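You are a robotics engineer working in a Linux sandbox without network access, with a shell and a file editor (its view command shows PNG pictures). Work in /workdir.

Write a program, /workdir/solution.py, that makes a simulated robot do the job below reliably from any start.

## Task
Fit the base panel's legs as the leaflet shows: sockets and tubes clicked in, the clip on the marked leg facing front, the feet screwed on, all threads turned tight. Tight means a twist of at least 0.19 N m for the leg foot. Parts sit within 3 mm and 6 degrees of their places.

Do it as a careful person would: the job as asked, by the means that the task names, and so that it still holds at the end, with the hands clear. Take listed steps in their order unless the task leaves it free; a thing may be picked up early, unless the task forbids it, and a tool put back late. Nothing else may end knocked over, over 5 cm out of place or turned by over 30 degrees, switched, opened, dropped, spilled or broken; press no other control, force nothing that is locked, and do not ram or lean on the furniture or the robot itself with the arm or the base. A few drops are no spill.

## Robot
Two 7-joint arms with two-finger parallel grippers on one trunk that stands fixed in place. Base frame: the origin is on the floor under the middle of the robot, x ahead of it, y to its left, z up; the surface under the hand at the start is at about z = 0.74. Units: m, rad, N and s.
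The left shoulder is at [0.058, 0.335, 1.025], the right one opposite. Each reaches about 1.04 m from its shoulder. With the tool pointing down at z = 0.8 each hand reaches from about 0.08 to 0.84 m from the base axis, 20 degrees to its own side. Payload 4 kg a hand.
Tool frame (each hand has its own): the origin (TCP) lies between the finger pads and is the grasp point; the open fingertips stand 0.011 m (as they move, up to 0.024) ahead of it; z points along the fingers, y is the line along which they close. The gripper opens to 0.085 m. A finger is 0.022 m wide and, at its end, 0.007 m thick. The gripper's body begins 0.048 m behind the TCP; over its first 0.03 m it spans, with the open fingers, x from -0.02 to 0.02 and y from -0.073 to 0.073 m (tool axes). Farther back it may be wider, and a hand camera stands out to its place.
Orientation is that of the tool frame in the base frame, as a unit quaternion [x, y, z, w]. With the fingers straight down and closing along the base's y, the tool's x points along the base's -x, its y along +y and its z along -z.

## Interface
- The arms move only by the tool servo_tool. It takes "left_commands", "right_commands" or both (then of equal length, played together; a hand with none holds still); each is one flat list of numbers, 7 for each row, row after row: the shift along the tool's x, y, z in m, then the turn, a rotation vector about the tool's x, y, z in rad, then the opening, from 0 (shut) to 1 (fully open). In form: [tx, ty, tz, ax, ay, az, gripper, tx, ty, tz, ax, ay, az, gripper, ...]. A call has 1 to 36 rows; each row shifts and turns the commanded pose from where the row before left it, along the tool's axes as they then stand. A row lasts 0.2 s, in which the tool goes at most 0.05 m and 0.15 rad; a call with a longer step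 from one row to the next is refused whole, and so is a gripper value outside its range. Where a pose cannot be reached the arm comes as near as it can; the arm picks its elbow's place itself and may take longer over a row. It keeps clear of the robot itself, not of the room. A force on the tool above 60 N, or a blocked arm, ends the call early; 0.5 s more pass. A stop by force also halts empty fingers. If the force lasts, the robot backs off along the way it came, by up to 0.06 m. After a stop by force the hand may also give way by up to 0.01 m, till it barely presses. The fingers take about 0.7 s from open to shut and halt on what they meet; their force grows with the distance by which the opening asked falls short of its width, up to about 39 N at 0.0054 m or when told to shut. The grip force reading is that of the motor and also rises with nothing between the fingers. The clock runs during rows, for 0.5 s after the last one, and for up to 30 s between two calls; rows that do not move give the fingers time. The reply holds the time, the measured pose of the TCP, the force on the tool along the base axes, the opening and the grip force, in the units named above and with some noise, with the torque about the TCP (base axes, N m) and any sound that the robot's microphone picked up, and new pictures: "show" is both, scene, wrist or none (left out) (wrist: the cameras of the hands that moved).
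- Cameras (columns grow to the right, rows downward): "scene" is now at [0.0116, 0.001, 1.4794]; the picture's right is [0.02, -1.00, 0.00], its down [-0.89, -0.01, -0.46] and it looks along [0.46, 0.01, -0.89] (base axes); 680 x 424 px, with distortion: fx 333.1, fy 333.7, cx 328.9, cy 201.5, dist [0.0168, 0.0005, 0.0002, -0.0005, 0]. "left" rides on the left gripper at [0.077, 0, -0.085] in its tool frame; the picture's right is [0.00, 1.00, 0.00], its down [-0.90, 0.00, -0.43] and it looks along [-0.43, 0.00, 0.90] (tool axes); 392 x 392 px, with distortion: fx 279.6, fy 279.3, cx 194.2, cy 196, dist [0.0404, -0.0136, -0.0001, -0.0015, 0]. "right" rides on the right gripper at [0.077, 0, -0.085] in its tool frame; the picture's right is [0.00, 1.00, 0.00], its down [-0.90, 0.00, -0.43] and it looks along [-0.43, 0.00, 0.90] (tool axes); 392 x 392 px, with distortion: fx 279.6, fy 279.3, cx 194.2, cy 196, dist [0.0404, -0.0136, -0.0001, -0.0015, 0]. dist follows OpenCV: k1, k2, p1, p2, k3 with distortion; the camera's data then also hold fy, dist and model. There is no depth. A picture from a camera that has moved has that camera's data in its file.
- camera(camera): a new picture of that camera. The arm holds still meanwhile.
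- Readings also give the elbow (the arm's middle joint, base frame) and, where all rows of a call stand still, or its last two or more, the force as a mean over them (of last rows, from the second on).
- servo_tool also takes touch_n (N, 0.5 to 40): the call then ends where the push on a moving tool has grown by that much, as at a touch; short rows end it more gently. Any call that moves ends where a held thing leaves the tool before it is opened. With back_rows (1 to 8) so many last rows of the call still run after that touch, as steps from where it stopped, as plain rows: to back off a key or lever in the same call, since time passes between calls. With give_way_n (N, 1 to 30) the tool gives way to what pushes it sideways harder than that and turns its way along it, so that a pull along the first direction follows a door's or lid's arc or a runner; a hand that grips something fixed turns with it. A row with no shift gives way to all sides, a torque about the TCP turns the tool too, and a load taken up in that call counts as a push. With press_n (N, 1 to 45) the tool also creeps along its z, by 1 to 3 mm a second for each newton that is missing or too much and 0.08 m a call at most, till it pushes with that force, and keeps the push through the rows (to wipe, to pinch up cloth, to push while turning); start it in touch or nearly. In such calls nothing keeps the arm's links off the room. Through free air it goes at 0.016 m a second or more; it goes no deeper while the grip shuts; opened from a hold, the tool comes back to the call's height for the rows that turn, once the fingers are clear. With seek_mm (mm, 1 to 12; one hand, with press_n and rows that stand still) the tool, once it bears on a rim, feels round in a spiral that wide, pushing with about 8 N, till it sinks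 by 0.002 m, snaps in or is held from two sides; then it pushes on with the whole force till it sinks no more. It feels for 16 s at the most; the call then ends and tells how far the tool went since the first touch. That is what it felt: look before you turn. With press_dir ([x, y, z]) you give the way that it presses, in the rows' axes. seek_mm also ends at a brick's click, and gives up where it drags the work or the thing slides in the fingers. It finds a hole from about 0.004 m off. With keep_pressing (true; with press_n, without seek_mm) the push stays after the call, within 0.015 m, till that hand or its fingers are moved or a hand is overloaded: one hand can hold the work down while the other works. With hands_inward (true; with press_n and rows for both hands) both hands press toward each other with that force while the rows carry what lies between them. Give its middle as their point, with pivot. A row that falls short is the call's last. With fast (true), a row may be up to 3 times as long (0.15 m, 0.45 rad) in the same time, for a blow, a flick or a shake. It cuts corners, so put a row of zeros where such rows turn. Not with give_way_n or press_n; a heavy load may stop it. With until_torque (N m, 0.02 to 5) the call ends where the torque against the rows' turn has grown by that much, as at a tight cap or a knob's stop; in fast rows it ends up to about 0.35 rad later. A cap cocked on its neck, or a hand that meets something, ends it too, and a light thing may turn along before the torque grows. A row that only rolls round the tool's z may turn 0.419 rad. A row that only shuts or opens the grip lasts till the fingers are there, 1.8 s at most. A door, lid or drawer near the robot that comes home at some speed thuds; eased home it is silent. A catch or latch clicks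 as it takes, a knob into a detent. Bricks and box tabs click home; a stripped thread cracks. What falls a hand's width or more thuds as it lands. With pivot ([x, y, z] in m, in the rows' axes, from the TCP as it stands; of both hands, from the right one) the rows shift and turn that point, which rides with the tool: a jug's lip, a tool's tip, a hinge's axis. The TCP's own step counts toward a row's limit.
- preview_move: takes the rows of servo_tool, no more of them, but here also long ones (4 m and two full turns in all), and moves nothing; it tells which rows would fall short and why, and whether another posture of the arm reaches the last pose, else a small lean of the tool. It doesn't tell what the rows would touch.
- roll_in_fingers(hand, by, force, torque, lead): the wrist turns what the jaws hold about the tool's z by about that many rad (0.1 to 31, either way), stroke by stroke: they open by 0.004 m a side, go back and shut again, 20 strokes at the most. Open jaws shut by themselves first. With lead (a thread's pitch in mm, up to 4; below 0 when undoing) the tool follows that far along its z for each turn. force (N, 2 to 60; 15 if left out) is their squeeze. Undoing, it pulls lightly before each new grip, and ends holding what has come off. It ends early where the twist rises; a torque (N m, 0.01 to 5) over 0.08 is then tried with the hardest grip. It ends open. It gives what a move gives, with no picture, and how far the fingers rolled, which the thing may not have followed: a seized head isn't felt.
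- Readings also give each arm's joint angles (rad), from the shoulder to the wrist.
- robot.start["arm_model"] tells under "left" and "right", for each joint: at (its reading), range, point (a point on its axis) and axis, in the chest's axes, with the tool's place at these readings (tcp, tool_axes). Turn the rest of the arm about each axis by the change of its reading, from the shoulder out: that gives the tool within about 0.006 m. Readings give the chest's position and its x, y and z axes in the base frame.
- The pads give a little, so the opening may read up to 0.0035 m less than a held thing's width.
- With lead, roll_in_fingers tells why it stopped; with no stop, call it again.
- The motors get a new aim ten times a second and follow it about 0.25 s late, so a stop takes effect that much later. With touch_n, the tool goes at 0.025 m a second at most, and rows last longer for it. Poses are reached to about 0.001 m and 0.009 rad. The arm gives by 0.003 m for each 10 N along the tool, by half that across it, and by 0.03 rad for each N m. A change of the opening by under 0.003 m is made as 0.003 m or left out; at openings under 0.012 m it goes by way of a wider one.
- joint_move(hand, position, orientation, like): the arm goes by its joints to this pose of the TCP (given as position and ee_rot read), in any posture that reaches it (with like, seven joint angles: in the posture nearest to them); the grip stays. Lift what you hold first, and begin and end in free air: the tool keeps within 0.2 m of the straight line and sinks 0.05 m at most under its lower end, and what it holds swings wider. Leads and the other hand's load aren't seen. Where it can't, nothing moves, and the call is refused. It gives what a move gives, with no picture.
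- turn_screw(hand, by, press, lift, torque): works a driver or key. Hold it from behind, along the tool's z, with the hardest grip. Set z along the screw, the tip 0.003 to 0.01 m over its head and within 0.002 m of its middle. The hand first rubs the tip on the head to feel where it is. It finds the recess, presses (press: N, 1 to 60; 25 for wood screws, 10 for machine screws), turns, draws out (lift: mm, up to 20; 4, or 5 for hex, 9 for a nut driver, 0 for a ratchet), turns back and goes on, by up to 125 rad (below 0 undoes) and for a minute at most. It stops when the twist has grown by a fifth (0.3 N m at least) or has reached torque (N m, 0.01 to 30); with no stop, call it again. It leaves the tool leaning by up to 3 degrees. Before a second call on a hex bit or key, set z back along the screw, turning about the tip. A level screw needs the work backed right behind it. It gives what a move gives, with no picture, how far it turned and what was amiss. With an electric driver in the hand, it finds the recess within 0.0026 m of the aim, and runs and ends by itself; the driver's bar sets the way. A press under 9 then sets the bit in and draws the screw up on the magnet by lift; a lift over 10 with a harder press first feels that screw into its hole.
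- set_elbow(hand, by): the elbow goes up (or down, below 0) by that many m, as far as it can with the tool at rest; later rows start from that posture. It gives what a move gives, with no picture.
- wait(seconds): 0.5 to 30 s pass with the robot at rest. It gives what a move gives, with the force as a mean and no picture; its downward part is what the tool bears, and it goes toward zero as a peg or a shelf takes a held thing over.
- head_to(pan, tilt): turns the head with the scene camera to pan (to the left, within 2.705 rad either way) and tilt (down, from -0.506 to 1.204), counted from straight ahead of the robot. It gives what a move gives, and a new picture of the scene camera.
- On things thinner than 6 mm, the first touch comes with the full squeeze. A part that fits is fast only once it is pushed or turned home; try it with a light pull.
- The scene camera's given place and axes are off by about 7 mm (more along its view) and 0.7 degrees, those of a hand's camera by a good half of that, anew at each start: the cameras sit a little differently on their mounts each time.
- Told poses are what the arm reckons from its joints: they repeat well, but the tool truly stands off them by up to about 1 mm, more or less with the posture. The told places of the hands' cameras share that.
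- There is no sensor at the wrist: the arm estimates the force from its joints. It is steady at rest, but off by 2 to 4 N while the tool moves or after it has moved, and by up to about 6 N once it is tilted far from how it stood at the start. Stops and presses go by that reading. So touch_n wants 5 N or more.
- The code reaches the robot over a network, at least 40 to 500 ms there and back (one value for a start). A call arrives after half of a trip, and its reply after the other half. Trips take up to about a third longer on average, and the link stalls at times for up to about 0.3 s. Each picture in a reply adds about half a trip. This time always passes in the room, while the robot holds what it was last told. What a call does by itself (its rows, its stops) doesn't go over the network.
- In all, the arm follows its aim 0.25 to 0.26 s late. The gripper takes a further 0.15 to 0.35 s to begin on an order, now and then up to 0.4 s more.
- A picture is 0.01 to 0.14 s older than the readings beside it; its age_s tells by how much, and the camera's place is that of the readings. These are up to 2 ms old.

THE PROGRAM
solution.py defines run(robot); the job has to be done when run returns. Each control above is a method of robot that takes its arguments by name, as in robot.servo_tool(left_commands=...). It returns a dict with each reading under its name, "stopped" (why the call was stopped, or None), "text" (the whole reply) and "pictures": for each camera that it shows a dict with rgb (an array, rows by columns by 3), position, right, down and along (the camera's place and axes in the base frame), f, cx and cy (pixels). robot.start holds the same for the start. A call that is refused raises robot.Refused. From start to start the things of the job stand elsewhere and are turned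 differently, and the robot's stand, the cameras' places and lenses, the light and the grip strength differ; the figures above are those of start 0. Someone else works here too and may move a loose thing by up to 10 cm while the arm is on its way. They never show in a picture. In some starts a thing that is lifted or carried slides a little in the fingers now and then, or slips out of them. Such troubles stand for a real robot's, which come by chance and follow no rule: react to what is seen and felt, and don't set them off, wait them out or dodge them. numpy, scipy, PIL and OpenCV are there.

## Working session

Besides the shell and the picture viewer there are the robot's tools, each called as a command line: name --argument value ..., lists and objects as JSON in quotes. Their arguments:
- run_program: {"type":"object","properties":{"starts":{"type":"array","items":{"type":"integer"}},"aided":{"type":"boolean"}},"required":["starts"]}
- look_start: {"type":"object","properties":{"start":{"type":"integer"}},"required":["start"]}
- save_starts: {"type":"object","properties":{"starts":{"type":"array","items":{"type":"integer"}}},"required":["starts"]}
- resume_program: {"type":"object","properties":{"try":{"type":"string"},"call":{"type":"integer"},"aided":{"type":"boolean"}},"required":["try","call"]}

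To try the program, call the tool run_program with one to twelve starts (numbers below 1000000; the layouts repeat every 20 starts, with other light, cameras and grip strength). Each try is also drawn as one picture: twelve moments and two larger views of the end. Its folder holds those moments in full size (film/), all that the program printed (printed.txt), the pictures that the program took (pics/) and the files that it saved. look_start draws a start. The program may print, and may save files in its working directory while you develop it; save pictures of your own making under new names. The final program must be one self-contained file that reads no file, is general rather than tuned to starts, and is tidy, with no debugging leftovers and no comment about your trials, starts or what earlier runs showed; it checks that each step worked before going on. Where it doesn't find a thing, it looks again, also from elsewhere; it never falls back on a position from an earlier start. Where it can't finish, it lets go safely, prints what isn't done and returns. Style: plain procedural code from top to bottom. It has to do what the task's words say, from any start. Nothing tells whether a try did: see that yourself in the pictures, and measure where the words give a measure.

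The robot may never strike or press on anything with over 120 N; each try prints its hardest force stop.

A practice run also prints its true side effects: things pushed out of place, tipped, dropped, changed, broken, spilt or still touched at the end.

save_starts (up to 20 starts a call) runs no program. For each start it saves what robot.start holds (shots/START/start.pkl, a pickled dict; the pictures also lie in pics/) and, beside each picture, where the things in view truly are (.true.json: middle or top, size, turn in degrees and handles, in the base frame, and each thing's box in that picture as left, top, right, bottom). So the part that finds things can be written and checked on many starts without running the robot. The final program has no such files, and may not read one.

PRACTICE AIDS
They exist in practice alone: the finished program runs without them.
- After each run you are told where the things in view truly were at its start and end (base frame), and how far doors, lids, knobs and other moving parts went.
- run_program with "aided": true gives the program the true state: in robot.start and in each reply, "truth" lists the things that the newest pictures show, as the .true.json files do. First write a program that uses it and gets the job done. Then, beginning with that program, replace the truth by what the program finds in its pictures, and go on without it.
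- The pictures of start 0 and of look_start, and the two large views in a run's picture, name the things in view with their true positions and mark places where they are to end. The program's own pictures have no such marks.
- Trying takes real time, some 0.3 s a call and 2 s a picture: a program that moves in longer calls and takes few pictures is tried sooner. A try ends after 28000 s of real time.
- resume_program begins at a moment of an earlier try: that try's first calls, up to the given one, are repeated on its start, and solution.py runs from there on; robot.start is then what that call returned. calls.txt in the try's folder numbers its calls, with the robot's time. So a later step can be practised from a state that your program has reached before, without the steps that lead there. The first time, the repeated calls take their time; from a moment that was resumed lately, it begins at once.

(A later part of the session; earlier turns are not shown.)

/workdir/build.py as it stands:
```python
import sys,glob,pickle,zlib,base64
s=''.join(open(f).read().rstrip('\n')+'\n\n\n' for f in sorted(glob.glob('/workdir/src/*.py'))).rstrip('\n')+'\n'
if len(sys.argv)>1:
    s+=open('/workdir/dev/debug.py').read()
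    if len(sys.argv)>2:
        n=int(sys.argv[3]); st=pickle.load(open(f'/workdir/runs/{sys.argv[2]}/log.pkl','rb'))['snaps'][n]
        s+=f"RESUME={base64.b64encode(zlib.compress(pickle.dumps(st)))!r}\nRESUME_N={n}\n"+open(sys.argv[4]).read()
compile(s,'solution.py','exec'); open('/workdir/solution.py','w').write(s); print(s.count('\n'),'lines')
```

```bash
cd /workdir && ls && wc -l src/*.py && python build.py && python dev/lint.py
```

```text
build.py
dev
mont.py
pics
runs
shots
solution.py
src
src_bak1
start0
tr.py
v
  108 src/a_base.py
   76 src/b_shapes.py
  213 src/c_vision.py
   63 src/d_panel.py
  276 src/e_find.py
  167 src/f_reach.py
  156 src/g_plan.py
  134 src/h_move.py
  245 src/i_look.py
  332 src/j_act.py
   98 src/z_run.py
 1868 total
1874 lines
['    return reach[..., 0], angle(elbow_hinge, wrist_hinge, forearm), bend, SIDE[hand] * angle(wrist_hinge, closing, fingers)', '        obstacles.append(dict(pose=part["pose"] @ shift(*(low + high) / 2), half=(high - low) / 2, round=len(solid) > 8))', '        near = ((points - thing["pose"][:3, 3].astype(np.float32)) ** 2).sum(axis=-1) < (norm(thing["half"]) + 0.12) ** 2', '    for by_hub, height in itertools.product((False, True), [None] + [top + rise for rise in (0, 0.04, 0.08, 0.13, 0.2)]):', '    "clip": [((0, -0.0097, 0.014), 0.009, 0.0605, (0, 180), 0), ((0, -0.038, 0.014), 0.009, 0.044, (90, 270), MAKESHIFT)],', '    tools = frame(np.stack([across, np.cross(fingers, across), fingers], axis=-1), apply(poses, [HOLDS[kind][0][0]])[:, 0])', '            poses += [shift(*spot) @ turned @ rolled[best] for spot in spots for turned in spin(np.arange(12) * np.pi / 6)]', '    for hand in sorted(SIDE, key=lambda hand: sum(SIDE[hand] * middle_of(part)[1] > 0 for part in state["loose"] if part["kind"] == "socket")):',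 '                           + [(corner, np.radians(bearing) * side, dip) for bearing, dip in ((190, 25), (100, 35), (10, 25))])', '    in_sight = sum(len(outline(view, solids, place(steps))[0]) for view, faces, place in sightings for _, solids in faces)', '    bore, rim = (project(view, apply(part["pose"], points)) for points in (lathe((0.003, end), (0.007, end)), disc(0.0137, end)))', '    found = [other for other in state["loose"] if other["kind"] == part["kind"] and norm(middle_of(other) - middle_of(part)) < 0.04]', '        found.update(refit(found, views, others, (0.003, 0.003, 0.002, 0.04, 0.04, 0.1) if len(views) > 1 else RESTING) or {})', '        if part["kind"] == "socket" and tilt(part["pose"]) < 0.1 and abs(wrap(heading(part["pose"]) - heading(place), np.pi)) > np.pi / 4:']
unused ['run']
outline shadows {'spacing'}
fit_outlines shadows {'place'}
black_guesses shadows {'roll'}
strain shadows {'roll'}
part_obstacles shadows {'obstacles'}
find_route shadows {'roll', 'rise'}
grasps shadows {'rise'}
placing_costs shadows {'rise'}
restings shadows {'roll'}
station shadows {'place'}
swing_to shadows {'place'}
looks_at shadows {'station'}
fit_panel shadows {'place'}
see_pegs shadows {'place'}
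```

```bash
cd /workdir && cat src/a_base.py src/b_shapes.py src/c_vision.py
```

```text
"""Fits the legs of a base panel: sockets, tubes, clip and feet, in the leaflet's order.

Every part has its own frame, with the origin at the end that goes in first and z along its axis,
pointing up once the part is fitted. Poses are 4 x 4 matrices in the base frame, lengths are in m.
"""
import itertools
from contextlib import suppress
from functools import partial

import cv2
import numpy as np
from numpy.lib.stride_tricks import sliding_window_view
from numpy.linalg import inv, norm
from scipy.ndimage import gaussian_filter1d, map_coordinates
from scipy.spatial.transform import Rotation

SIDE = {"left": 1, "right": -1}
UP = np.array([0.0, 0.0, 1.0])
DOWN = np.diag([-1.0, 1.0, -1.0])

# All that the program knows of the robot and the table; run() fills it.
state = {}


class Setback(Exception):
    """A step has not worked; the job goes on after a new look at the table."""


# ---------------------------------------------------------------- geometry

def unit(vector):
    vector = np.asarray(vector, float)
    return vector / np.maximum(norm(vector, axis=-1, keepdims=True), 1e-12)


def turn(vector):
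    return Rotation.from_rotvec(vector).as_matrix()


def rotvec(matrix):
    return Rotation.from_matrix(matrix).as_rotvec()


def frame(rot=np.eye(3), pos=(0, 0, 0)):
    rot, pos = np.asarray(rot, float), np.asarray(pos, float)
    pose = np.zeros(np.broadcast_shapes(rot.shape[:-2], pos.shape[:-1]) + (4, 4))
    pose[..., :3, :3], pose[..., :3, 3], pose[..., 3, 3] = rot, pos, 1
    return pose


def shift(x=0.0, y=0.0, z=0.0):
    return frame(pos=(x, y, z))


def spin(angle):
    return frame(turn(np.multiply.outer(angle, UP)))


def pitch(angle):
    return frame(turn(np.multiply.outer(angle, [0.0, 1.0, 0.0])))


def apply(pose, points):
    return np.asarray(points) @ np.swapaxes(pose[..., :3, :3], -1, -2) + pose[..., None, :3, 3]


def nudge(pose, step, centre):
    """The pose shifted by step[:3] and turned about the centre by step[3:]."""
    rot = cv2.Rodrigues(np.array(step[3:], float))[0]
    return frame(rot, centre + step[:3] - rot @ centre) @ pose


def heading(pose):
    return np.arctan2(pose[1, 0], pose[0, 0])


def tilt(pose):
    return np.arccos(np.clip(pose[2, 2], -1, 1))


def slant(tools):
    """How far the fingers point away from straight down."""
    return np.arccos(np.clip(-tools[..., 2, 2], -1, 1))


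def apart(first, second):
    """The distance and the angle between two poses."""
    step = inv(first) @ second
    return norm(step[..., :3, 3], axis=-1), norm(rotvec(step[..., :3, :3]), axis=-1)


def wrap(angle, period=2 * np.pi):
    return (angle + period / 2) % period - period / 2


def disc(radius, z, x=0.0, y=0.0):
    angle = np.linspace(0, 2 * np.pi, 48, endpoint=False)
    return np.c_[x + radius * np.cos(angle), y + radius * np.sin(angle), np.full(48, z)]


def lathe(*profile):
    return np.vstack([disc(radius, z) for radius, z in profile])


def block(xs, ys, zs):
    return np.array(list(itertools.product(xs, ys, zs)), float)


# ---------------------------------------------------------------- the things

PANEL_HALF = np.array([0.182, 0.14])
PANEL_THICKNESS = 0.018
LEGS = [np.array([x, y, 0.0]) for y in (0.09, -0.09) for x in (-0.135, 0.135)]
PEG_X = 0.016
ARROW = np.array([[-0.022, -0.11, 0], [0.022, -0.11, 0], [0, -0.134, 0]])
LABEL = block((-0.055, 0.055), (-0.01, 0.05), (0,))
PANEL_RIM = np.array([p for p in block(np.linspace(-1, 1, 9), np.linspace(-1, 1, 7), (0,)) if np.abs(p).max() == 1])

RIB = np.vstack([block((-half, half), (-0.001, 0.001), (z,)) for half, z in ((0.0335, 0.004), (0.021, 0.017))])
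PEGS = [lathe((0.0047, -0.01), (0.0047, 0)) + (x, 0, 0) for x in (-PEG_X, PEG_X)]

# Each part as convex solids.
SOLIDS = {
    "socket": [block((-0.028, 0.028), (-0.028, 0.028), (0, 0.0038)), lathe((0.021, 0.004), (0.021, 0.027)),
               apply(spin(np.pi / 4), RIB), apply(spin(-np.pi / 4), RIB)] + PEGS,
    "tube": [lathe((0.015, 0), (0.0161, 0.001), (0.0161, 0.099), (0.015, 0.1))],
    "clip": [lathe((0.0206, 0), (0.0206, 0.018)), block((-0.007, 0.007), (-0.037, -0.019), (0, 0.018)),
             block((-0.022, 0.022), (-0.0399, -0.0362), (0, 0.022))],
    "foot": [lathe((0.009, 0.0005), (0.0103, 0.003), (0.0103, 0.022)), lathe((0.0175, 0.022), (0.0175, 0.042)),
             lathe((0.017, 0.041), (0.029, 0.0438), (0.029, 0.047), (0.0285, 0.048))],
}
CLIP_BORE = 0.017
MIDDLE = {"socket": (0, 0, 0.011), "tube": (0, 0, 0.05), "clip": (0, -0.008, 0.01), "foot": (0, 0, 0.03)}
SEAT_HEIGHT = {"socket": 0.0, "tube": 0.005, "clip": 0.028, "foot": 0.083}
ENTRY_HEIGHT = {"socket": 0.002, "tube": 0.002, "clip": 0.0, "foot": 0.016}  # over the seat, till it is made fast
THREAD_LEAD = 0.004 / (2 * np.pi)
COUNT = {"socket": 4, "tube": 4, "clip": 1, "foot": 4}

# The ways a part comes to rest: its roll and pitch, the headings that look different (degrees), and
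# how readily that way is believed.
RESTS = {
    "socket": [(0, 0, range(0, 90, 10), 1), (180, 0, range(0, 90, 15), 0.85),
               (105, 0, range(0, 360, 20), 0.85), (22, 0, range(0, 360, 20), 0.85)],
    "tube": [(0, 0, [0], 1), (0, 90, range(0, 180, 12), 1)],
    "clip": [(0, 0, range(0, 360, 15), 1)],
    "foot": [(0, 0, [0], 1), (0, 180, [0], 0.9), (0, 67, range(0, 360, 20), 1)],
}

BOARD_HALF = 0.078
BOARD_PITCH = 0.085
BOARD_HOLES = block((-0.5, 0.5), (-0.5, 0.5), (0,)) * BOARD_PITCH
LEAFLET_FACE = np.array([[x, y, z] for x, z in ((-0.0965, 0), (0, 0.265)) for y in (-0.21, 0.21)])


def faces_of(kind, pose=np.eye(4)):
    """What outlines a part in a picture: pairs of a picture layer and the solids that stand out in it."""
    if kind != "clip":
        return [("black", SOLIDS[kind])]
    pick = np.max if pose[2, 2] > 0 else np.min
    tops = [solid[solid[:, 2] == pick(solid[:, 2])] for solid in SOLIDS["clip"]]
    return [("white", tops), ("not white", [disc(CLIP_BORE, tops[0][0, 2])])]


def panel_faces():
    holes = [disc(0.005, 0, leg[0] + x, leg[1]) for leg in LEGS for x in (-PEG_X, PEG_X)]
    return [("white", [PANEL_RIM * np.r_[PANEL_HALF, 0]]), ("white", [LABEL]), ("not white", [ARROW]), ("black", holes)]


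def fingertip(width):
    """How far the fingertips stand ahead of the grasp point at this opening."""
    return np.interp(width, (0, 0.033, 0.042, 0.058, 0.072, 0.085), (0.024, 0.023, 0.022, 0.019, 0.0155, 0.011))


def finger_solids(width):
    y, z = width / 2, fingertip(width)
    pad = block((-0.011, 0.011), (y, y + 0.0075), (z - 0.0375, z))
    link = np.vstack([block((-0.008, 0.008), (y + 0.004, y + 0.009), (z - 0.006,)),
                      block((-0.0135, 0.0135), (y, y + 0.015), (z - 0.035,)),
                      block((-0.02, 0.02), (y - 0.004, y + 0.016), (z - 0.05,))])
    knuckle = np.vstack([block((-0.02, 0.02), (y, y + 0.016), (z - 0.04,)),
                         block((-0.02, 0.02), (0.012, y + 0.025), (-0.06,))])
    return [solid * (1, side, 1) for solid in (pad, link, knuckle) for side in (1, -1)]


# ---------------------------------------------------------------- pictures

WOOD = np.array([1.0, 0.862, 0.658], np.float32)
WORK_AREA = np.array([[0.08, -0.76], [1.0, 0.76]])


def ramp(value, zero, one):
    return np.clip((value - zero) / (one - zero), 0, 1)


def make_view(name, picture, tool=None, width=None):
    """A picture made ready for measuring: undistorted, balanced in colour and with the fingers masked."""
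    lens = np.array([[picture["f"], 0, picture["cx"]], [0, picture.get("fy", picture["f"]), picture["cy"]], [0, 0, 1]])
    height, columns = picture["rgb"].shape[:2]
    maps = cv2.initUndistortRectifyMap(lens, np.array(picture.get("dist", [0.0] * 5), float), None, lens,
                                       (columns, height), cv2.CV_32FC1)
    rgb = cv2.remap(picture["rgb"].astype(np.float32), *maps, cv2.INTER_CUBIC, borderMode=cv2.BORDER_REPLICATE)
    rgb = cv2.GaussianBlur(rgb, (0, 0), 0.6)
    axes = Rotation.from_matrix(np.transpose([picture["right"], picture["down"], picture["along"]])).as_matrix()
    view = dict(name=name, lens=lens, told=frame(axes, picture["position"]), size=(height, columns),
                tool=tool, width=width)
    view["hidden"] = (maps[0] < 2) | (maps[0] > columns - 3) | (maps[1] < 2) | (maps[1] > height - 3)
    if tool is not None:
        view["hidden"] |= silhouette(view, finger_solids(width), tool, 3 if name in state["mounts"] else 12)

    pixels = rgb[~view["hidden"]][::7]
    if name not in state["casts"]:
        warmth = pixels @ (1, 1, -2)
        wood = np.median(pixels[warmth > 0.6 * np.percentile(warmth, 95)], axis=0)
        state["casts"][name] = wood / wood[0] / WOOD
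    pixels = pixels / state["casts"][name]
    lit = pixels[pixels[:, 0] > 0.55 * np.percentile(pixels[:, 0], 90)]
    gain = np.median(np.where(lit[:, 2] > 0.85 * lit[:, 0], lit[:, 0] / 0.85, lit[:, 0]))
    red, green, blue = cv2.split(rgb / (state["casts"][name] * gain).astype(np.float32))
    dark = ramp(red + 1.5 * np.maximum(red - blue, 0), 0.72, 0.52)
    view.update({"red": red, "green": green, "blue": blue, "dark": dark,
                 "pale": ramp((blue + 0.03) / (red + 0.03), 0.74, 0.9) * (1 - dark),
                 "black": -(red + green) / 2, "white": blue, "not white": -blue})
    return view


def camera_pose(view):
    return view["told"] @ state["mounts"].get(view["name"], np.eye(4))


def pinhole(view, points):
    return points[..., :2] / np.maximum(points[..., 2:], 0.01) * view["lens"].diagonal()[:2] + view["lens"][:2, 2]


def project(view, points):
    return pinhole(view, apply(inv(camera_pose(view)), points))


def unproject(view, pixels, height):
    """Where the rays through these pixels meet a level plane."""
    flat = (np.asarray(pixels, float) - view["lens"][:2, 2]) / view["lens"].diagonal()[:2]
    pose = camera_pose(view)
    rays = np.concatenate([flat, np.ones_like(flat[..., :1])], axis=-1) @ pose[:3, :3].T
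    return pose[:3, 3] + rays * (height - pose[2, 3]) / np.minimum(rays[..., 2:], -1e-3)


def sample(layer, pixels, outside=0.0, order=1):
    layer = layer.view(np.uint8) if layer.dtype == bool else layer
    return map_coordinates(layer, [pixels[..., 1], pixels[..., 0]], order=order, cval=outside)


def is_hidden(view, pixels):
    return sample(view["hidden"], pixels, outside=1, order=0) > 0


def fill_hulls(size, clouds):
    mask = np.zeros(size, np.uint8)
    for cloud in clouds:
        cv2.fillConvexPoly(mask, cv2.convexHull(np.round(np.clip(cloud, -5000, 5000) * 8).astype(np.int32)), 1, shift=3)
    return mask


def widen(mask, margin):
    kernel = cv2.getStructuringElement(cv2.MORPH_ELLIPSE, (2 * margin + 1, 2 * margin + 1))
    return cv2.dilate(mask.astype(np.uint8), kernel) > 0


def silhouette(view, solids, pose, margin=0):
    relative = inv(camera_pose(view)) @ pose
    clouds = [apply(relative, solid) for solid in solids]
    return widen(fill_hulls(view["size"], [pinhole(view, c) for c in clouds if c[:, 2].max() > 0.03]), margin)


def masked(view, mask):
    return dict(view, hidden=view["hidden"] | mask)


def top_view(view, height, cell, layers):
    """The view as its camera would see it if it looked straight down, with cells of this size at that height."""
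    eye = camera_pose(view)[:3, 3]
    focal = (eye[2] - height) / cell
    column, row = (eye[0] - WORK_AREA[0, 0]) / cell, (WORK_AREA[1, 1] - eye[1]) / cell
    lens = np.array([[focal, 0, column], [0, focal, row], [0, 0, 1]])
    size = tuple(((WORK_AREA[1] - WORK_AREA[0]) / cell).astype(int)[::-1])
    top = dict(name=None, lens=lens, told=frame(np.diag([1.0, -1.0, -1.0]), eye), size=size)
    pixels = project(view, unproject(top, np.dstack(np.indices(size)[::-1]), height))
    top.update({layer: sample(view[layer], pixels) for layer in layers}, hidden=is_hidden(view, pixels))
    return top


def blobs(mask):
    """Middle and pixel count of each patch of a mask."""
    _, _, stats, middles = cv2.connectedComponentsWithStats(mask.astype(np.uint8))
    return list(zip(middles[1:], stats[1:, cv2.CC_STAT_AREA]))


# ---------------------------------------------------------------- fitting outlines to edges

def outline(view, solids, relative):
    """Points on the visible outline of the solids (their own frame), with outward normals in the picture."""
    points, normals, clouds = [], [], []
    for solid in solids:
        solid = solid[apply(relative, solid)[:, 2] > 0.03]
        if len(solid) < 3:
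            continue
        cloud = pinhole(view, apply(relative, solid))
        clouds.append(cloud)
        hull = cv2.convexHull(cloud.astype(np.float32), returnPoints=False).ravel()
        after = np.roll(hull, -1)
        sides = cloud[after] - cloud[hull]
        lengths = norm(sides, axis=1)
        ends = np.cumsum(lengths)
        spacing = min(max(2.5, ends[-1] / 250), ends[-1] / 12)
        marks = np.arange(spacing / 2, ends[-1], spacing)
        side = np.searchsorted(ends, marks)
        share = 1 - (ends[side] - marks) / lengths[side]
        points.append(solid[hull[side]] + share[:, None] * (solid[after[side]] - solid[hull[side]]))
        normals.append(unit(sides[side]) @ ((0, -1), (1, 0)))
    if not points:
        return np.zeros((0, 3)), np.zeros((0, 2))
    points, normals = np.vstack(points), np.vstack(normals)
    pixels = pinhole(view, apply(relative, points))
    keep = ~(is_hidden(view, pixels + 2 * normals) | is_hidden(view, pixels - normals))
    if len(solids) > 1:
        keep &= sample(fill_hulls(view["size"], clouds), pixels + 2 * normals, order=0) == 0
    return points[keep], normals[keep]


def find_edges(view, layer, pixels, normals, reach):
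    """For each outline point, how far along its normal the layer falls off, and how clear that edge is."""
    offsets = np.arange(-reach - 2, reach + 2.01, 0.5)
    probes = pixels[:, None] + offsets[:, None] * normals[:, None]
    image = view["dark"] * 0.5 + view["black"] * 0.3 if layer == "black" and reach > 3 else view[layer]
    slope = -2 * gaussian_filter1d(sample(image, probes), 1.2, axis=1, order=1, mode="nearest")
    peaks = (slope[:, 1:-1] >= slope[:, :-2]) & (slope[:, 1:-1] >= slope[:, 2:]) & ~is_hidden(view, probes[:, 1:-1])
    merit = peaks * np.minimum(slope[:, 1:-1], 0.2) * np.exp(-(offsets[1:-1] / (reach + 0.5)) ** 2)
    best, rows = merit.argmax(axis=1) + 1, np.arange(len(pixels))
    before, at, after = slope[rows, best - 1], slope[rows, best], slope[rows, best + 1]
    fine = np.clip(0.5 * (after - before) / np.maximum(2 * at - before - after, 1e-6), -1, 1)
    return offsets[best] + 0.5 * fine, ramp(at, 0.015, 0.06) * (np.abs(offsets[best]) <= reach)


def fit_outlines(sightings, spread, reaches):
    """Finds the steps that lay outlines on the edges in pictures.

    A sighting is a view, faces and a function that gives their pose in that camera from the steps. spread
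    tells how far each step is expected to go, reaches how many pixels from the outline edges are sought
    in each round. Returns the steps, the share of the visible outline that lies on edges, and how many
    of its points do.
    """
    spread = np.asarray(spread, float)
    steps, share, count = np.zeros(len(spread)), 0.0, 0
    for reach in reaches:
        slopes, gaps, weights = [], [], []
        for view, faces, place in sightings:
            relative = place(steps)
            varied = np.array([place(steps + 1e-3 * spread * axis) for axis in np.eye(len(spread))])
            for layer, solids in faces:
                points, normals = outline(view, solids, relative)
                if len(points):
                    pixels = pinhole(view, apply(relative, points))
                    gap, clear = find_edges(view, layer, pixels, normals, reach)
                    slopes.append(((pinhole(view, apply(varied, points)) - pixels) * normals).sum(axis=-1).T * 1e3)
                    gaps.append(gap)
                    weights.append(clear)
        if not gaps:
            return steps, 0.0, 0
        slope, gap, clear = np.vstack(slopes), np.concatenate(gaps), np.concatenate(weights)
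        change = np.zeros(len(spread))
        for tolerance in np.array([1.0, 0.5, 0.35, 0.35]) * reach:
            weight = clear / (1 + ((gap - slope @ change) / tolerance) ** 2) ** 2 / (0.4 * reach) ** 2
            change = np.linalg.solve((slope.T * weight) @ slope + np.eye(len(spread)),
                                     (slope.T * weight) @ gap - steps / np.maximum(spread, 1e-12))
        steps = steps + change * spread
        close = (clear > 0.3) * np.exp(-((gap - slope @ change) / 1.3) ** 2)
        share, count = close.mean(), close.sum()
    return steps, share, count


def fit_pose(views, faces, pose, spread, reaches=(10, 6, 3, 2, 1.5), axes=np.eye(3), centre=(0, 0, 0)):
    """Fits a pose by shifts along and turns about the given axes, which pass through a point of the thing.

    Where there are several views, each may stand off its told place a little.
    """
    pivot = apply(pose, [centre])[0]
    slack = [0.003 if view["tool"] is None else 0.0004 for view in views for _ in range(3)] if len(views) > 1 else []

    def moved(steps):
        return nudge(pose, np.r_[axes @ steps[:3], axes @ steps[3:6]], pivot)

    def seen(steps, camera, number):
        return shift(*steps[6 + 3 * number:][:3]) @ camera @ moved(steps)

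    sightings = [(view, faces, partial(seen, camera=inv(camera_pose(view)), number=n)) for n, view in enumerate(views)]
    steps, share, count = fit_outlines(sightings, list(spread) + slack, reaches)
    return moved(steps), share, count
```

```bash
cd /workdir && cat src/d_panel.py src/e_find.py
```

```text
# ---------------------------------------------------------------- the panel

def guess_panel(view):
    """A rough pose of the panel's top: the orange arrow with grey board behind it and wood round that."""
    height = state["table"] + PANEL_THICKNESS
    orange = (view["red"] > 1.55 * view["green"]) & (view["red"] > 2.2 * view["blue"]) & (view["red"] > 0.7)
    inner, outer = (PANEL_RIM * np.r_[PANEL_HALF + margin, 0] for margin in (-0.012, 0.02))
    best = (0.5, None)
    for middle, area in blobs(orange & ~view["hidden"]):
        if area > 10:
            poses = shift(*unproject(view, middle, height)) @ spin(np.radians(np.arange(360))) @ shift(*-ARROW.mean(0))
            score = (sample(view["pale"], project(view, apply(poses, inner))).mean(axis=1)
                     - 0.5 * sample(view["pale"], project(view, apply(poses, outer))).mean(axis=1))
            if score.max() > best[0]:
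                best = (score.max(), poses[score.argmax()])
    return best[1]


def calibrate(views):
    """Fits the cameras' mounts and the panel together, to the panel's marks and the open finger pads.

    Each view may also stand off its told place a little. Returns the share of the outlines that fit.
    """
    names = sorted({view["name"] for view in views})
    panel, mounts = state["panel"], {name: state["mounts"].get(name, np.eye(4)) for name in names}

    def mount(steps, name):
        return mounts[name] @ nudge(np.eye(4), steps[6 + 6 * names.index(name):][:6], np.zeros(3))

    def panel_seen(steps, view, number):
        slack = shift(*steps[6 + 6 * len(names) + 3 * number:][:3])
        return inv(slack @ view["told"] @ mount(steps, view["name"])) @ nudge(panel, steps[:6], panel[:3, 3])

    def tool_seen(steps, view):
        return inv(view["told"] @ mount(steps, view["name"])) @ view["tool"]

    sightings = [(view, panel_faces(), partial(panel_seen, view=view, number=n)) for n, view in enumerate(views)]
    for view in views:
        if view["tool"] is not None:
            pad = block((-0.0095, 0.0095), view["width"] / 2 + np.array([-0.0005, 0.0077]), (-0.028, 0.0092))
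            bare = dict(view, hidden=np.zeros(view["size"], bool))
            sightings.append((bare, [("black", [pad, pad * (1, -1, 1)])], partial(tool_seen, view=view)))
    spread = [0.02, 0.02, 0.01, 0, 0, 0.05] + ([0.005] * 3 + [0.008] * 3) * len(names) + [0.0004] * 3 * len(views)
    steps, _, _ = fit_outlines(sightings[:len(views)], spread, (24, 16, 10, 6, 3))
    panel, mounts = nudge(panel, steps[:6], panel[:3, 3]), {name: mount(steps, name) for name in names}
    steps, share, _ = fit_outlines(sightings, spread, (6, 4, 3, 2, 1.5))
    state["mounts"].update({name: mount(steps, name) for name in names})
    state["panel"] = nudge(panel, steps[:6], panel[:3, 3])
    state["table"] = state["panel"][2, 3] - PANEL_THICKNESS
    return share


def marked_leg(views):
    """The leg beside the green dot, or None."""
    for view in views:
        green = (view["green"] > 1.3 * view["red"]) & (view["green"] > 1.2 * view["blue"]) & (view["green"] > 0.4)
        for middle, area in sorted(blobs(green & ~view["hidden"]), key=lambda blob: -blob[1]):
            dot = apply(inv(state["panel"]), [unproject(view, middle, state["panel"][2, 3])])[0]
            if area > 8 and (np.abs(dot[:2]) < PANEL_HALF).all():
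                return int(np.argmin(norm(np.array(LEGS) - dot, axis=1)))
    return None


# ---------------------------------------------------------------- boards, leaflet and carton

def box_solid(box):
    return block(*np.outer(box["half"], (-1, 1)))


def panel_box():
    return dict(pose=state["panel"] @ shift(z=-PANEL_THICKNESS / 2), half=np.r_[PANEL_HALF, PANEL_THICKNESS / 2])


def find_leaflet(view):
    """The leaflet's front face as a thick slab, or None."""
    def rim(margin):
        side = [[0, y * (0.21 + margin), z] for y in (-1, 1) for z in np.linspace(0.02, 0.2, 7)]
        return np.array(side + [[0, y, -margin] for y in np.linspace(-0.19, 0.19, 13)])

    lean = shift(x=LEAFLET_FACE[0, 0]) @ pitch(np.arctan2(-LEAFLET_FACE[0, 0], LEAFLET_FACE[2, 2]))
    pale = view["pale"] * ~silhouette(view, [box_solid(panel_box())], panel_box()["pose"], 2)
    places = block(np.arange(0.5, 1.0, 0.012), np.arange(-0.45, 0.45, 0.012), (state["table"],))
    best = (0.35, None)
    for angle in np.radians(np.arange(-40, 41, 4)):
        inner, outer = (sample(pale, project(view, places[:, None] + apply(spin(angle) @ lean, rim(margin))))
                        for margin in (-0.01, 0.015))
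        score = (inner - outer).mean(axis=1)
        if score.max() > best[0]:
            best = (score.max(), shift(*places[score.argmax()]) @ spin(angle))
    if best[1] is None:
        return None
    pose = fit_pose([view], [("white", [LEAFLET_FACE])], best[1], [0.01, 0.01, 0, 0, 0, 0.05], (6, 4, 2))[0]
    return dict(pose=pose @ lean @ shift(0.06, 0, 0.141), half=np.array([0.06, 0.21, 0.141]))


def find_table(view):
    """The wooden top that the panel lies on, as a box, and the cartons that stand on it."""
    cell = 0.005
    top = top_view(clear_of_furniture(view), state["table"], cell, ("red", "green", "blue"))
    places = unproject(top, np.dstack(np.indices(top["size"])[::-1]), state["table"])
    warm = (top["blue"] < 0.78 * top["red"]) & (top["red"] > 0.35) & ~top["hidden"]

    def patches(mask, size):
        thick = cv2.morphologyEx(mask.astype(np.uint8), cv2.MORPH_OPEN, np.ones((size, size)))
        count, labels = cv2.connectedComponents(thick)
        return [places[labels == label] for label in range(1, count)]

    def bounds(low, high):
        return dict(pose=shift(*(low + high) / 2), half=(high - low) / 2)

    wood = np.vstack([patch for patch in patches(warm & (top["green"] > 0.81 * top["red"]) & (top["red"] > 0.6), 4)
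                      if norm(patch - state["panel"][:3, 3], axis=1).min() < 0.25])
    table = bounds(wood.min(axis=0) - 0.1 * UP, wood.max(axis=0))
    on_table = (np.abs(places - table["pose"][:3, 3]) < table["half"] - 0.02)[..., :2].all(axis=-1)
    cardboard = warm & (top["green"] < 0.79 * top["red"]) & on_table & (places[..., 0] > 0.65)
    cartons = [bounds(patch.min(axis=0) - (0.005, 0.03, 0), patch.max(axis=0) + (0.1, 0.03, 0.2))
               for patch in patches(cardboard, 6) if len(patch) * cell ** 2 > 0.003]
    return table, cartons


def find_boards(view):
    """The square boards that the sockets and feet come on, each known by its four holes or the parts in them."""
    cell, height = 0.002, state["table"] + 0.025
    top = top_view(masked(clear_of_furniture(view), parts_mask(view, known_parts(), 2)), height, cell, ("red",))
    hollow = (top["red"] < 0.68 * cv2.medianBlur(np.uint8(np.clip(top["red"], 0, 2) * 100), 25) / 100) & ~top["hidden"]
    hollows = [(middle, area * cell ** 2) for middle, area in blobs(hollow)]
    holes = [unproject(top, middle, height) for middle, area in hollows if 1.2e-4 < area < 7e-4]
    small = [unproject(top, middle, height - 0.013) for middle, area in hollows if 2e-5 < area <= 1.2e-4]
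    upright = {kind: [middle_of(part) for part in loose_parts(kind) if tilt(part["pose"]) < 0.1] for kind in COUNT}
    sockets = upright["socket"] + [(a + b) / 2 for a, b in itertools.combinations(small, 2)
                                   if abs(norm(b - a) - 2 * PEG_X) < 0.005]
    spots = np.array(sockets + upright["foot"] + holes).reshape(-1, 3) * (1, 1, 0)
    options, boards = [], []
    for a, b in itertools.permutations(spots, 2):
        if abs(norm(b - a) - BOARD_PITCH) < 0.007 and covers(state["top"], a) and not covers(panel_box(), a):
            pose = shift(*(a + b) / 2) @ spin(np.arctan2(b[1] - a[1], b[0] - a[0])) @ shift(y=BOARD_PITCH / 2)
            gaps = norm(apply(pose, BOARD_HOLES)[:, None] - spots, axis=-1).min(axis=1)
            options.append((ramp(gaps, 0.015, 0).sum(), pose))
    for score, pose in sorted(options, key=lambda option: -option[0]):
        if score > 2.2 and all(norm((pose - board["pose"])[:2, 3]) > 2 * BOARD_HALF - 0.01 for board in boards):
            board = dict(pose=pose, half=np.array([BOARD_HALF, BOARD_HALF, 0.0125]))
            if sum(covers(board, spot) for spot in sockets) > 1:
                board["half"][2] = 0.006
            boards.append(dict(board, pose=shift(z=state["table"] + board["half"][2]) @ pose))
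    return boards + [old for old in state["boards"] if not any(covers(board, old["pose"][:3, 3]) for board in boards)]


def covers(box, point):
    return (np.abs(apply(inv(box["pose"]), [point])[0, :2]) < box["half"][:2]).all()


# ---------------------------------------------------------------- loose parts

CELL = 0.003
RESTING = (0.005, 0.005, 0.001, 0.005, 0.005, 0.15)  # how far a resting part may shift and turn in a fit


def middle_of(part):
    return apply(part["pose"], [MIDDLE[part["kind"]]])[0]


def spacing(part, other):
    return norm(middle_of(part) - middle_of(other))


def loose_parts(kind):
    return [part for part in state["loose"] if part["kind"] == kind]


def seat(kind, leg):
    """Where this kind of part sits on this leg when it is home."""
    return state["panel"] @ shift(*LEGS[leg] + SEAT_HEIGHT[kind] * UP)


def fitted_parts():
    return [dict(kind=kind, leg=leg, pose=seat(kind, leg) @ offset) for (kind, leg), offset in state["fitted"].items()]


def known_parts():
    return state["loose"] + fitted_parts()


def parts_mask(view, parts, margin):
    mask = np.zeros(view["size"], bool)
    for part in parts:
        mask |= silhouette(view, SOLIDS[part["kind"]], part["pose"])
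    return widen(mask, margin)


def supports(point):
    """The heights on which a part at this place may rest; a board's holes go nearly down to the table."""
    if covers(panel_box(), point):
        return [state["panel"][2, 3]]
    tops = [state["table"] + 2 * board["half"][2] for board in state["boards"] if covers(board, point)]
    return [state["table"] + 0.0025 * bool(tops)] + tops


def settle(kind, rot, point, support):
    """A part turned like this, with its middle over the point and its lowest corner on the support."""
    pose = frame(rot, point - rot @ MIDDLE[kind])
    return shift(z=support - apply(pose, np.vstack(SOLIDS[kind]))[:, 2].min()) @ pose


def clear_of_furniture(view):
    for box in state["furniture"]:
        view = masked(view, silhouette(view, [box_solid(box)], box["pose"]))
    return view


def dark_patches(top):
    """The pixels in the middles of the dark patches of a top view that are thick enough to be a part."""
    depth = cv2.distanceTransform(((top["dark"] > 0.5) & ~top["hidden"]).astype(np.uint8), cv2.DIST_L2, 5) * CELL
    depth[widen(depth > 0.045, round(0.045 / CELL))] = 0
    patches = []
    while depth.max() > 0.011:
        patches.append(cv2.minMaxLoc(depth)[3])
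        cv2.circle(depth, patches[-1], round(0.03 / CELL), 0, -1)
    return patches


def black_guesses(top, pixel, kinds):
    """The resting parts whose silhouettes best match the dark patch at this pixel of a top view."""
    half, slack = 28, 12
    patch = dict(top, size=(2 * half + 1,) * 2, lens=top["lens"].copy())
    patch["lens"][:2, 2] -= np.array(pixel) - half
    seed = unproject(top, pixel, state["table"] + 0.025)
    rests, masks = [], []
    for kind, (level, support) in itertools.product(kinds, enumerate(supports(seed))):
        for roll, lean, headings, odds in RESTS[kind]:
            for rot in Rotation.from_euler("xyz", [(roll, lean, h) for h in headings], degrees=True).as_matrix():
                height = middle_of(dict(kind=kind, pose=settle(kind, rot, seed, support)))[2]
                pose = settle(kind, rot, unproject(top, pixel, height), support)
                inside = silhouette(patch, SOLIDS[kind], pose)
                rests.append((kind, (roll, lean, level), pose, height, odds - 0.1 * level))
                masks.append([inside / inside.sum(), (widen(inside, 2) & ~inside) / (widen(inside, 2) & ~inside).sum()])
    masks = np.array(masks, np.float32).reshape(2 * len(rests), -1)
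    total, seen = (sliding_window_view(np.pad(image, half + slack)[pixel[1]:, pixel[0]:], patch["size"])
                   [:2 * slack + 1, :2 * slack + 1].reshape(-1, masks.shape[1]).astype(np.float32) @ masks.T
                   for image in (top["dark"] * ~top["hidden"], ~top["hidden"]))
    means = (total + 0.4 * (1 - seen) ** 2) / (seen + (1 - seen) ** 2)
    scores = (means[:, 0::2] - means[:, 1::2]) * [rest[-1] for rest in rests]
    guesses = {}
    for number in np.argsort(-scores.max(axis=0)):
        kind, rest, pose, height, odds = rests[number]
        if scores[:, number].max() > max(0.4, scores.max() - 0.25) and len(guesses) < 5:
            offset = np.array(np.unravel_index(scores[:, number].argmax(), (2 * slack + 1,) * 2))[::-1] - slack
            moved = shift(*unproject(top, pixel + offset, height) - unproject(top, pixel, height)) @ pose
            guesses.setdefault((kind, rest), dict(kind=kind, pose=moved, odds=odds))
    return list(guesses.values())


def clip_guesses(view):
    """Places where a bright ring with a neck and a plate shows."""
    cell, guesses = 0.0015, []
    for box in [None, panel_box()] + state["boards"]:
        support = box["pose"][2, 3] + box["half"][2] if box else state["table"]
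        top = top_view(masked(view, parts_mask(view, known_parts(), 0)), support + 0.019, cell, ("white",))
        image = np.where(top["hidden"], 0.6, np.maximum(top["white"], 0.5)).astype(np.float32)
        on_box = silhouette(top, [box_solid(box or panel_box())], (box or panel_box())["pose"])
        where = (~top["hidden"] & (on_box if box else ~on_box)).astype(np.uint8)
        patch = dict(name=None, size=(65, 65), told=frame(np.diag([1.0, -1.0, -1.0]), (0, 0, 10)),
                     lens=np.array([[10 / cell, 0, 32], [0, 10 / cell, 32], [0, 0, 1]]))
        options = []
        for turned in spin(np.radians(np.arange(0, 360, 15))):
            whole, bore = (silhouette(patch, solids, turned) for _, solids in faces_of("clip"))
            bright, near = whole & ~bore, widen(whole, 4)
            kernel = bright / bright.sum() - (near & ~bright) / (near & ~bright).sum()
            _, score, _, best = cv2.minMaxLoc(cv2.filter2D(image, -1, kernel.astype(np.float32)), where)
            options.append((score, shift(*unproject(top, np.array(best), support + 0.019) - 0.019 * UP) @ turned))
        options.sort(key=lambda option: -option[0])
        guesses += [dict(kind="clip", pose=pose, odds=1) for score, pose in options[:3] if score > 0.06]
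    return guesses


def sees(view, part):
    points = apply(part["pose"], np.vstack(SOLIDS[part["kind"]]))
    nearest = apply(inv(camera_pose(view)), points)[:, 2].min()
    return nearest > 0.05 and is_hidden(view, project(view, points)).mean() < 0.4


def refit(part, views, others, spread=RESTING):
    """The part with its pose fitted to those views that see it, and how well it fits there; None if none does."""
    kind = part["kind"]
    views = [masked(view, parts_mask(view, others, 1)) for view in views if sees(view, part)]
    views = [view for view in views if sees(view, part)] or views
    if not views:
        return None
    pose, share, count = fit_pose(views, faces_of(kind, part["pose"]), part["pose"], spread, (8, 5, 3, 2, 1.5),
                                  centre=MIDDLE[kind])
    if kind != "clip":
        glare = 0.8 if kind == "foot" else 0.5  # flat black faces shine grey against the light
        inside = np.concatenate([(view["dark"] + glare * view["pale"])[~widen(~silhouette(view, SOLIDS[kind], pose), 2)
                                                                        & ~view["hidden"]] for view in views])
        share *= ramp(inside.sum() / max(len(inside), 1), 0.45, 0.85)
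    known = part.get("known", False) or part.get("views", 0) > 1
    return dict(part, pose=pose, merit=share * ramp(count, 5, 25), views=len(views), known=known)


def open_legs(kind):
    legs = [state["marked"]] if kind == "clip" else range(len(LEGS))
    return [leg for leg in legs if (kind, leg) not in state["fitted"]]


def unfitted(kind):
    return len(open_legs(kind))


def adopt(guesses, views):
    """Adds the guess that fits the views best to the loose parts, if it fits well and its place is free."""
    guesses = [guess for guess in (refit(guess, views, known_parts()) for guess in guesses)
               if guess is not None and guess["merit"] > 0.5 and covers(state["top"], middle_of(guess))
               and all(norm((middle_of(guess) - middle_of(part))[:2]) > 0.028 for part in known_parts())]
    if guesses:
        state["loose"].append(max(guesses, key=lambda guess: guess["merit"] * guess["odds"] + 0.15 * guess["known"]))


def update_parts(views):
    """Brings the list of loose parts up to date: parts that these views contradict leave it, new ones join it."""
    views = [clear_of_furniture(view) for view in views]
    for part in state["loose"]:
        part.update(refit(part, views, [other for other in known_parts() if other is not part]) or {"views": 0})
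    doubtful = [part for part in state["loose"] if part["views"] and part["merit"] < 0.8]
    state["loose"] = [part for part in state["loose"] if not (part["views"] and part["merit"] < 0.8)]
    kinds = [kind for kind in COUNT if kind != "clip" and unfitted(kind)]
    for view in views:
        top = top_view(view, state["table"] + 0.025, CELL, ("dark",))
        for pixel in dark_patches(masked(top, parts_mask(top, known_parts(), 1))):
            taken = parts_mask(top, known_parts(), 1)
            if kinds and not taken[pixel[::-1]] and covers(state["top"], unproject(top, pixel, state["table"] + 0.025)):
                near = [part for part in doubtful if parts_mask(top, [part], 0)[pixel[::-1]]]
                adopt(near + black_guesses(masked(top, taken), pixel, kinds), views)
        if unfitted("clip") and not any(part["merit"] > 0.7 for part in loose_parts("clip")):
            adopt([part for part in doubtful if part["kind"] == "clip"] + clip_guesses(view), views)
    for part in doubtful:
        adopt([part], views)
    ranked = sorted(state["loose"], key=lambda part: -part["merit"] * part["odds"] - 0.1 * min(part["views"], 2))
    state["loose"] = [part for kind in COUNT for part in [p for p in ranked if p["kind"] == kind][:unfitted(kind)]]
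```

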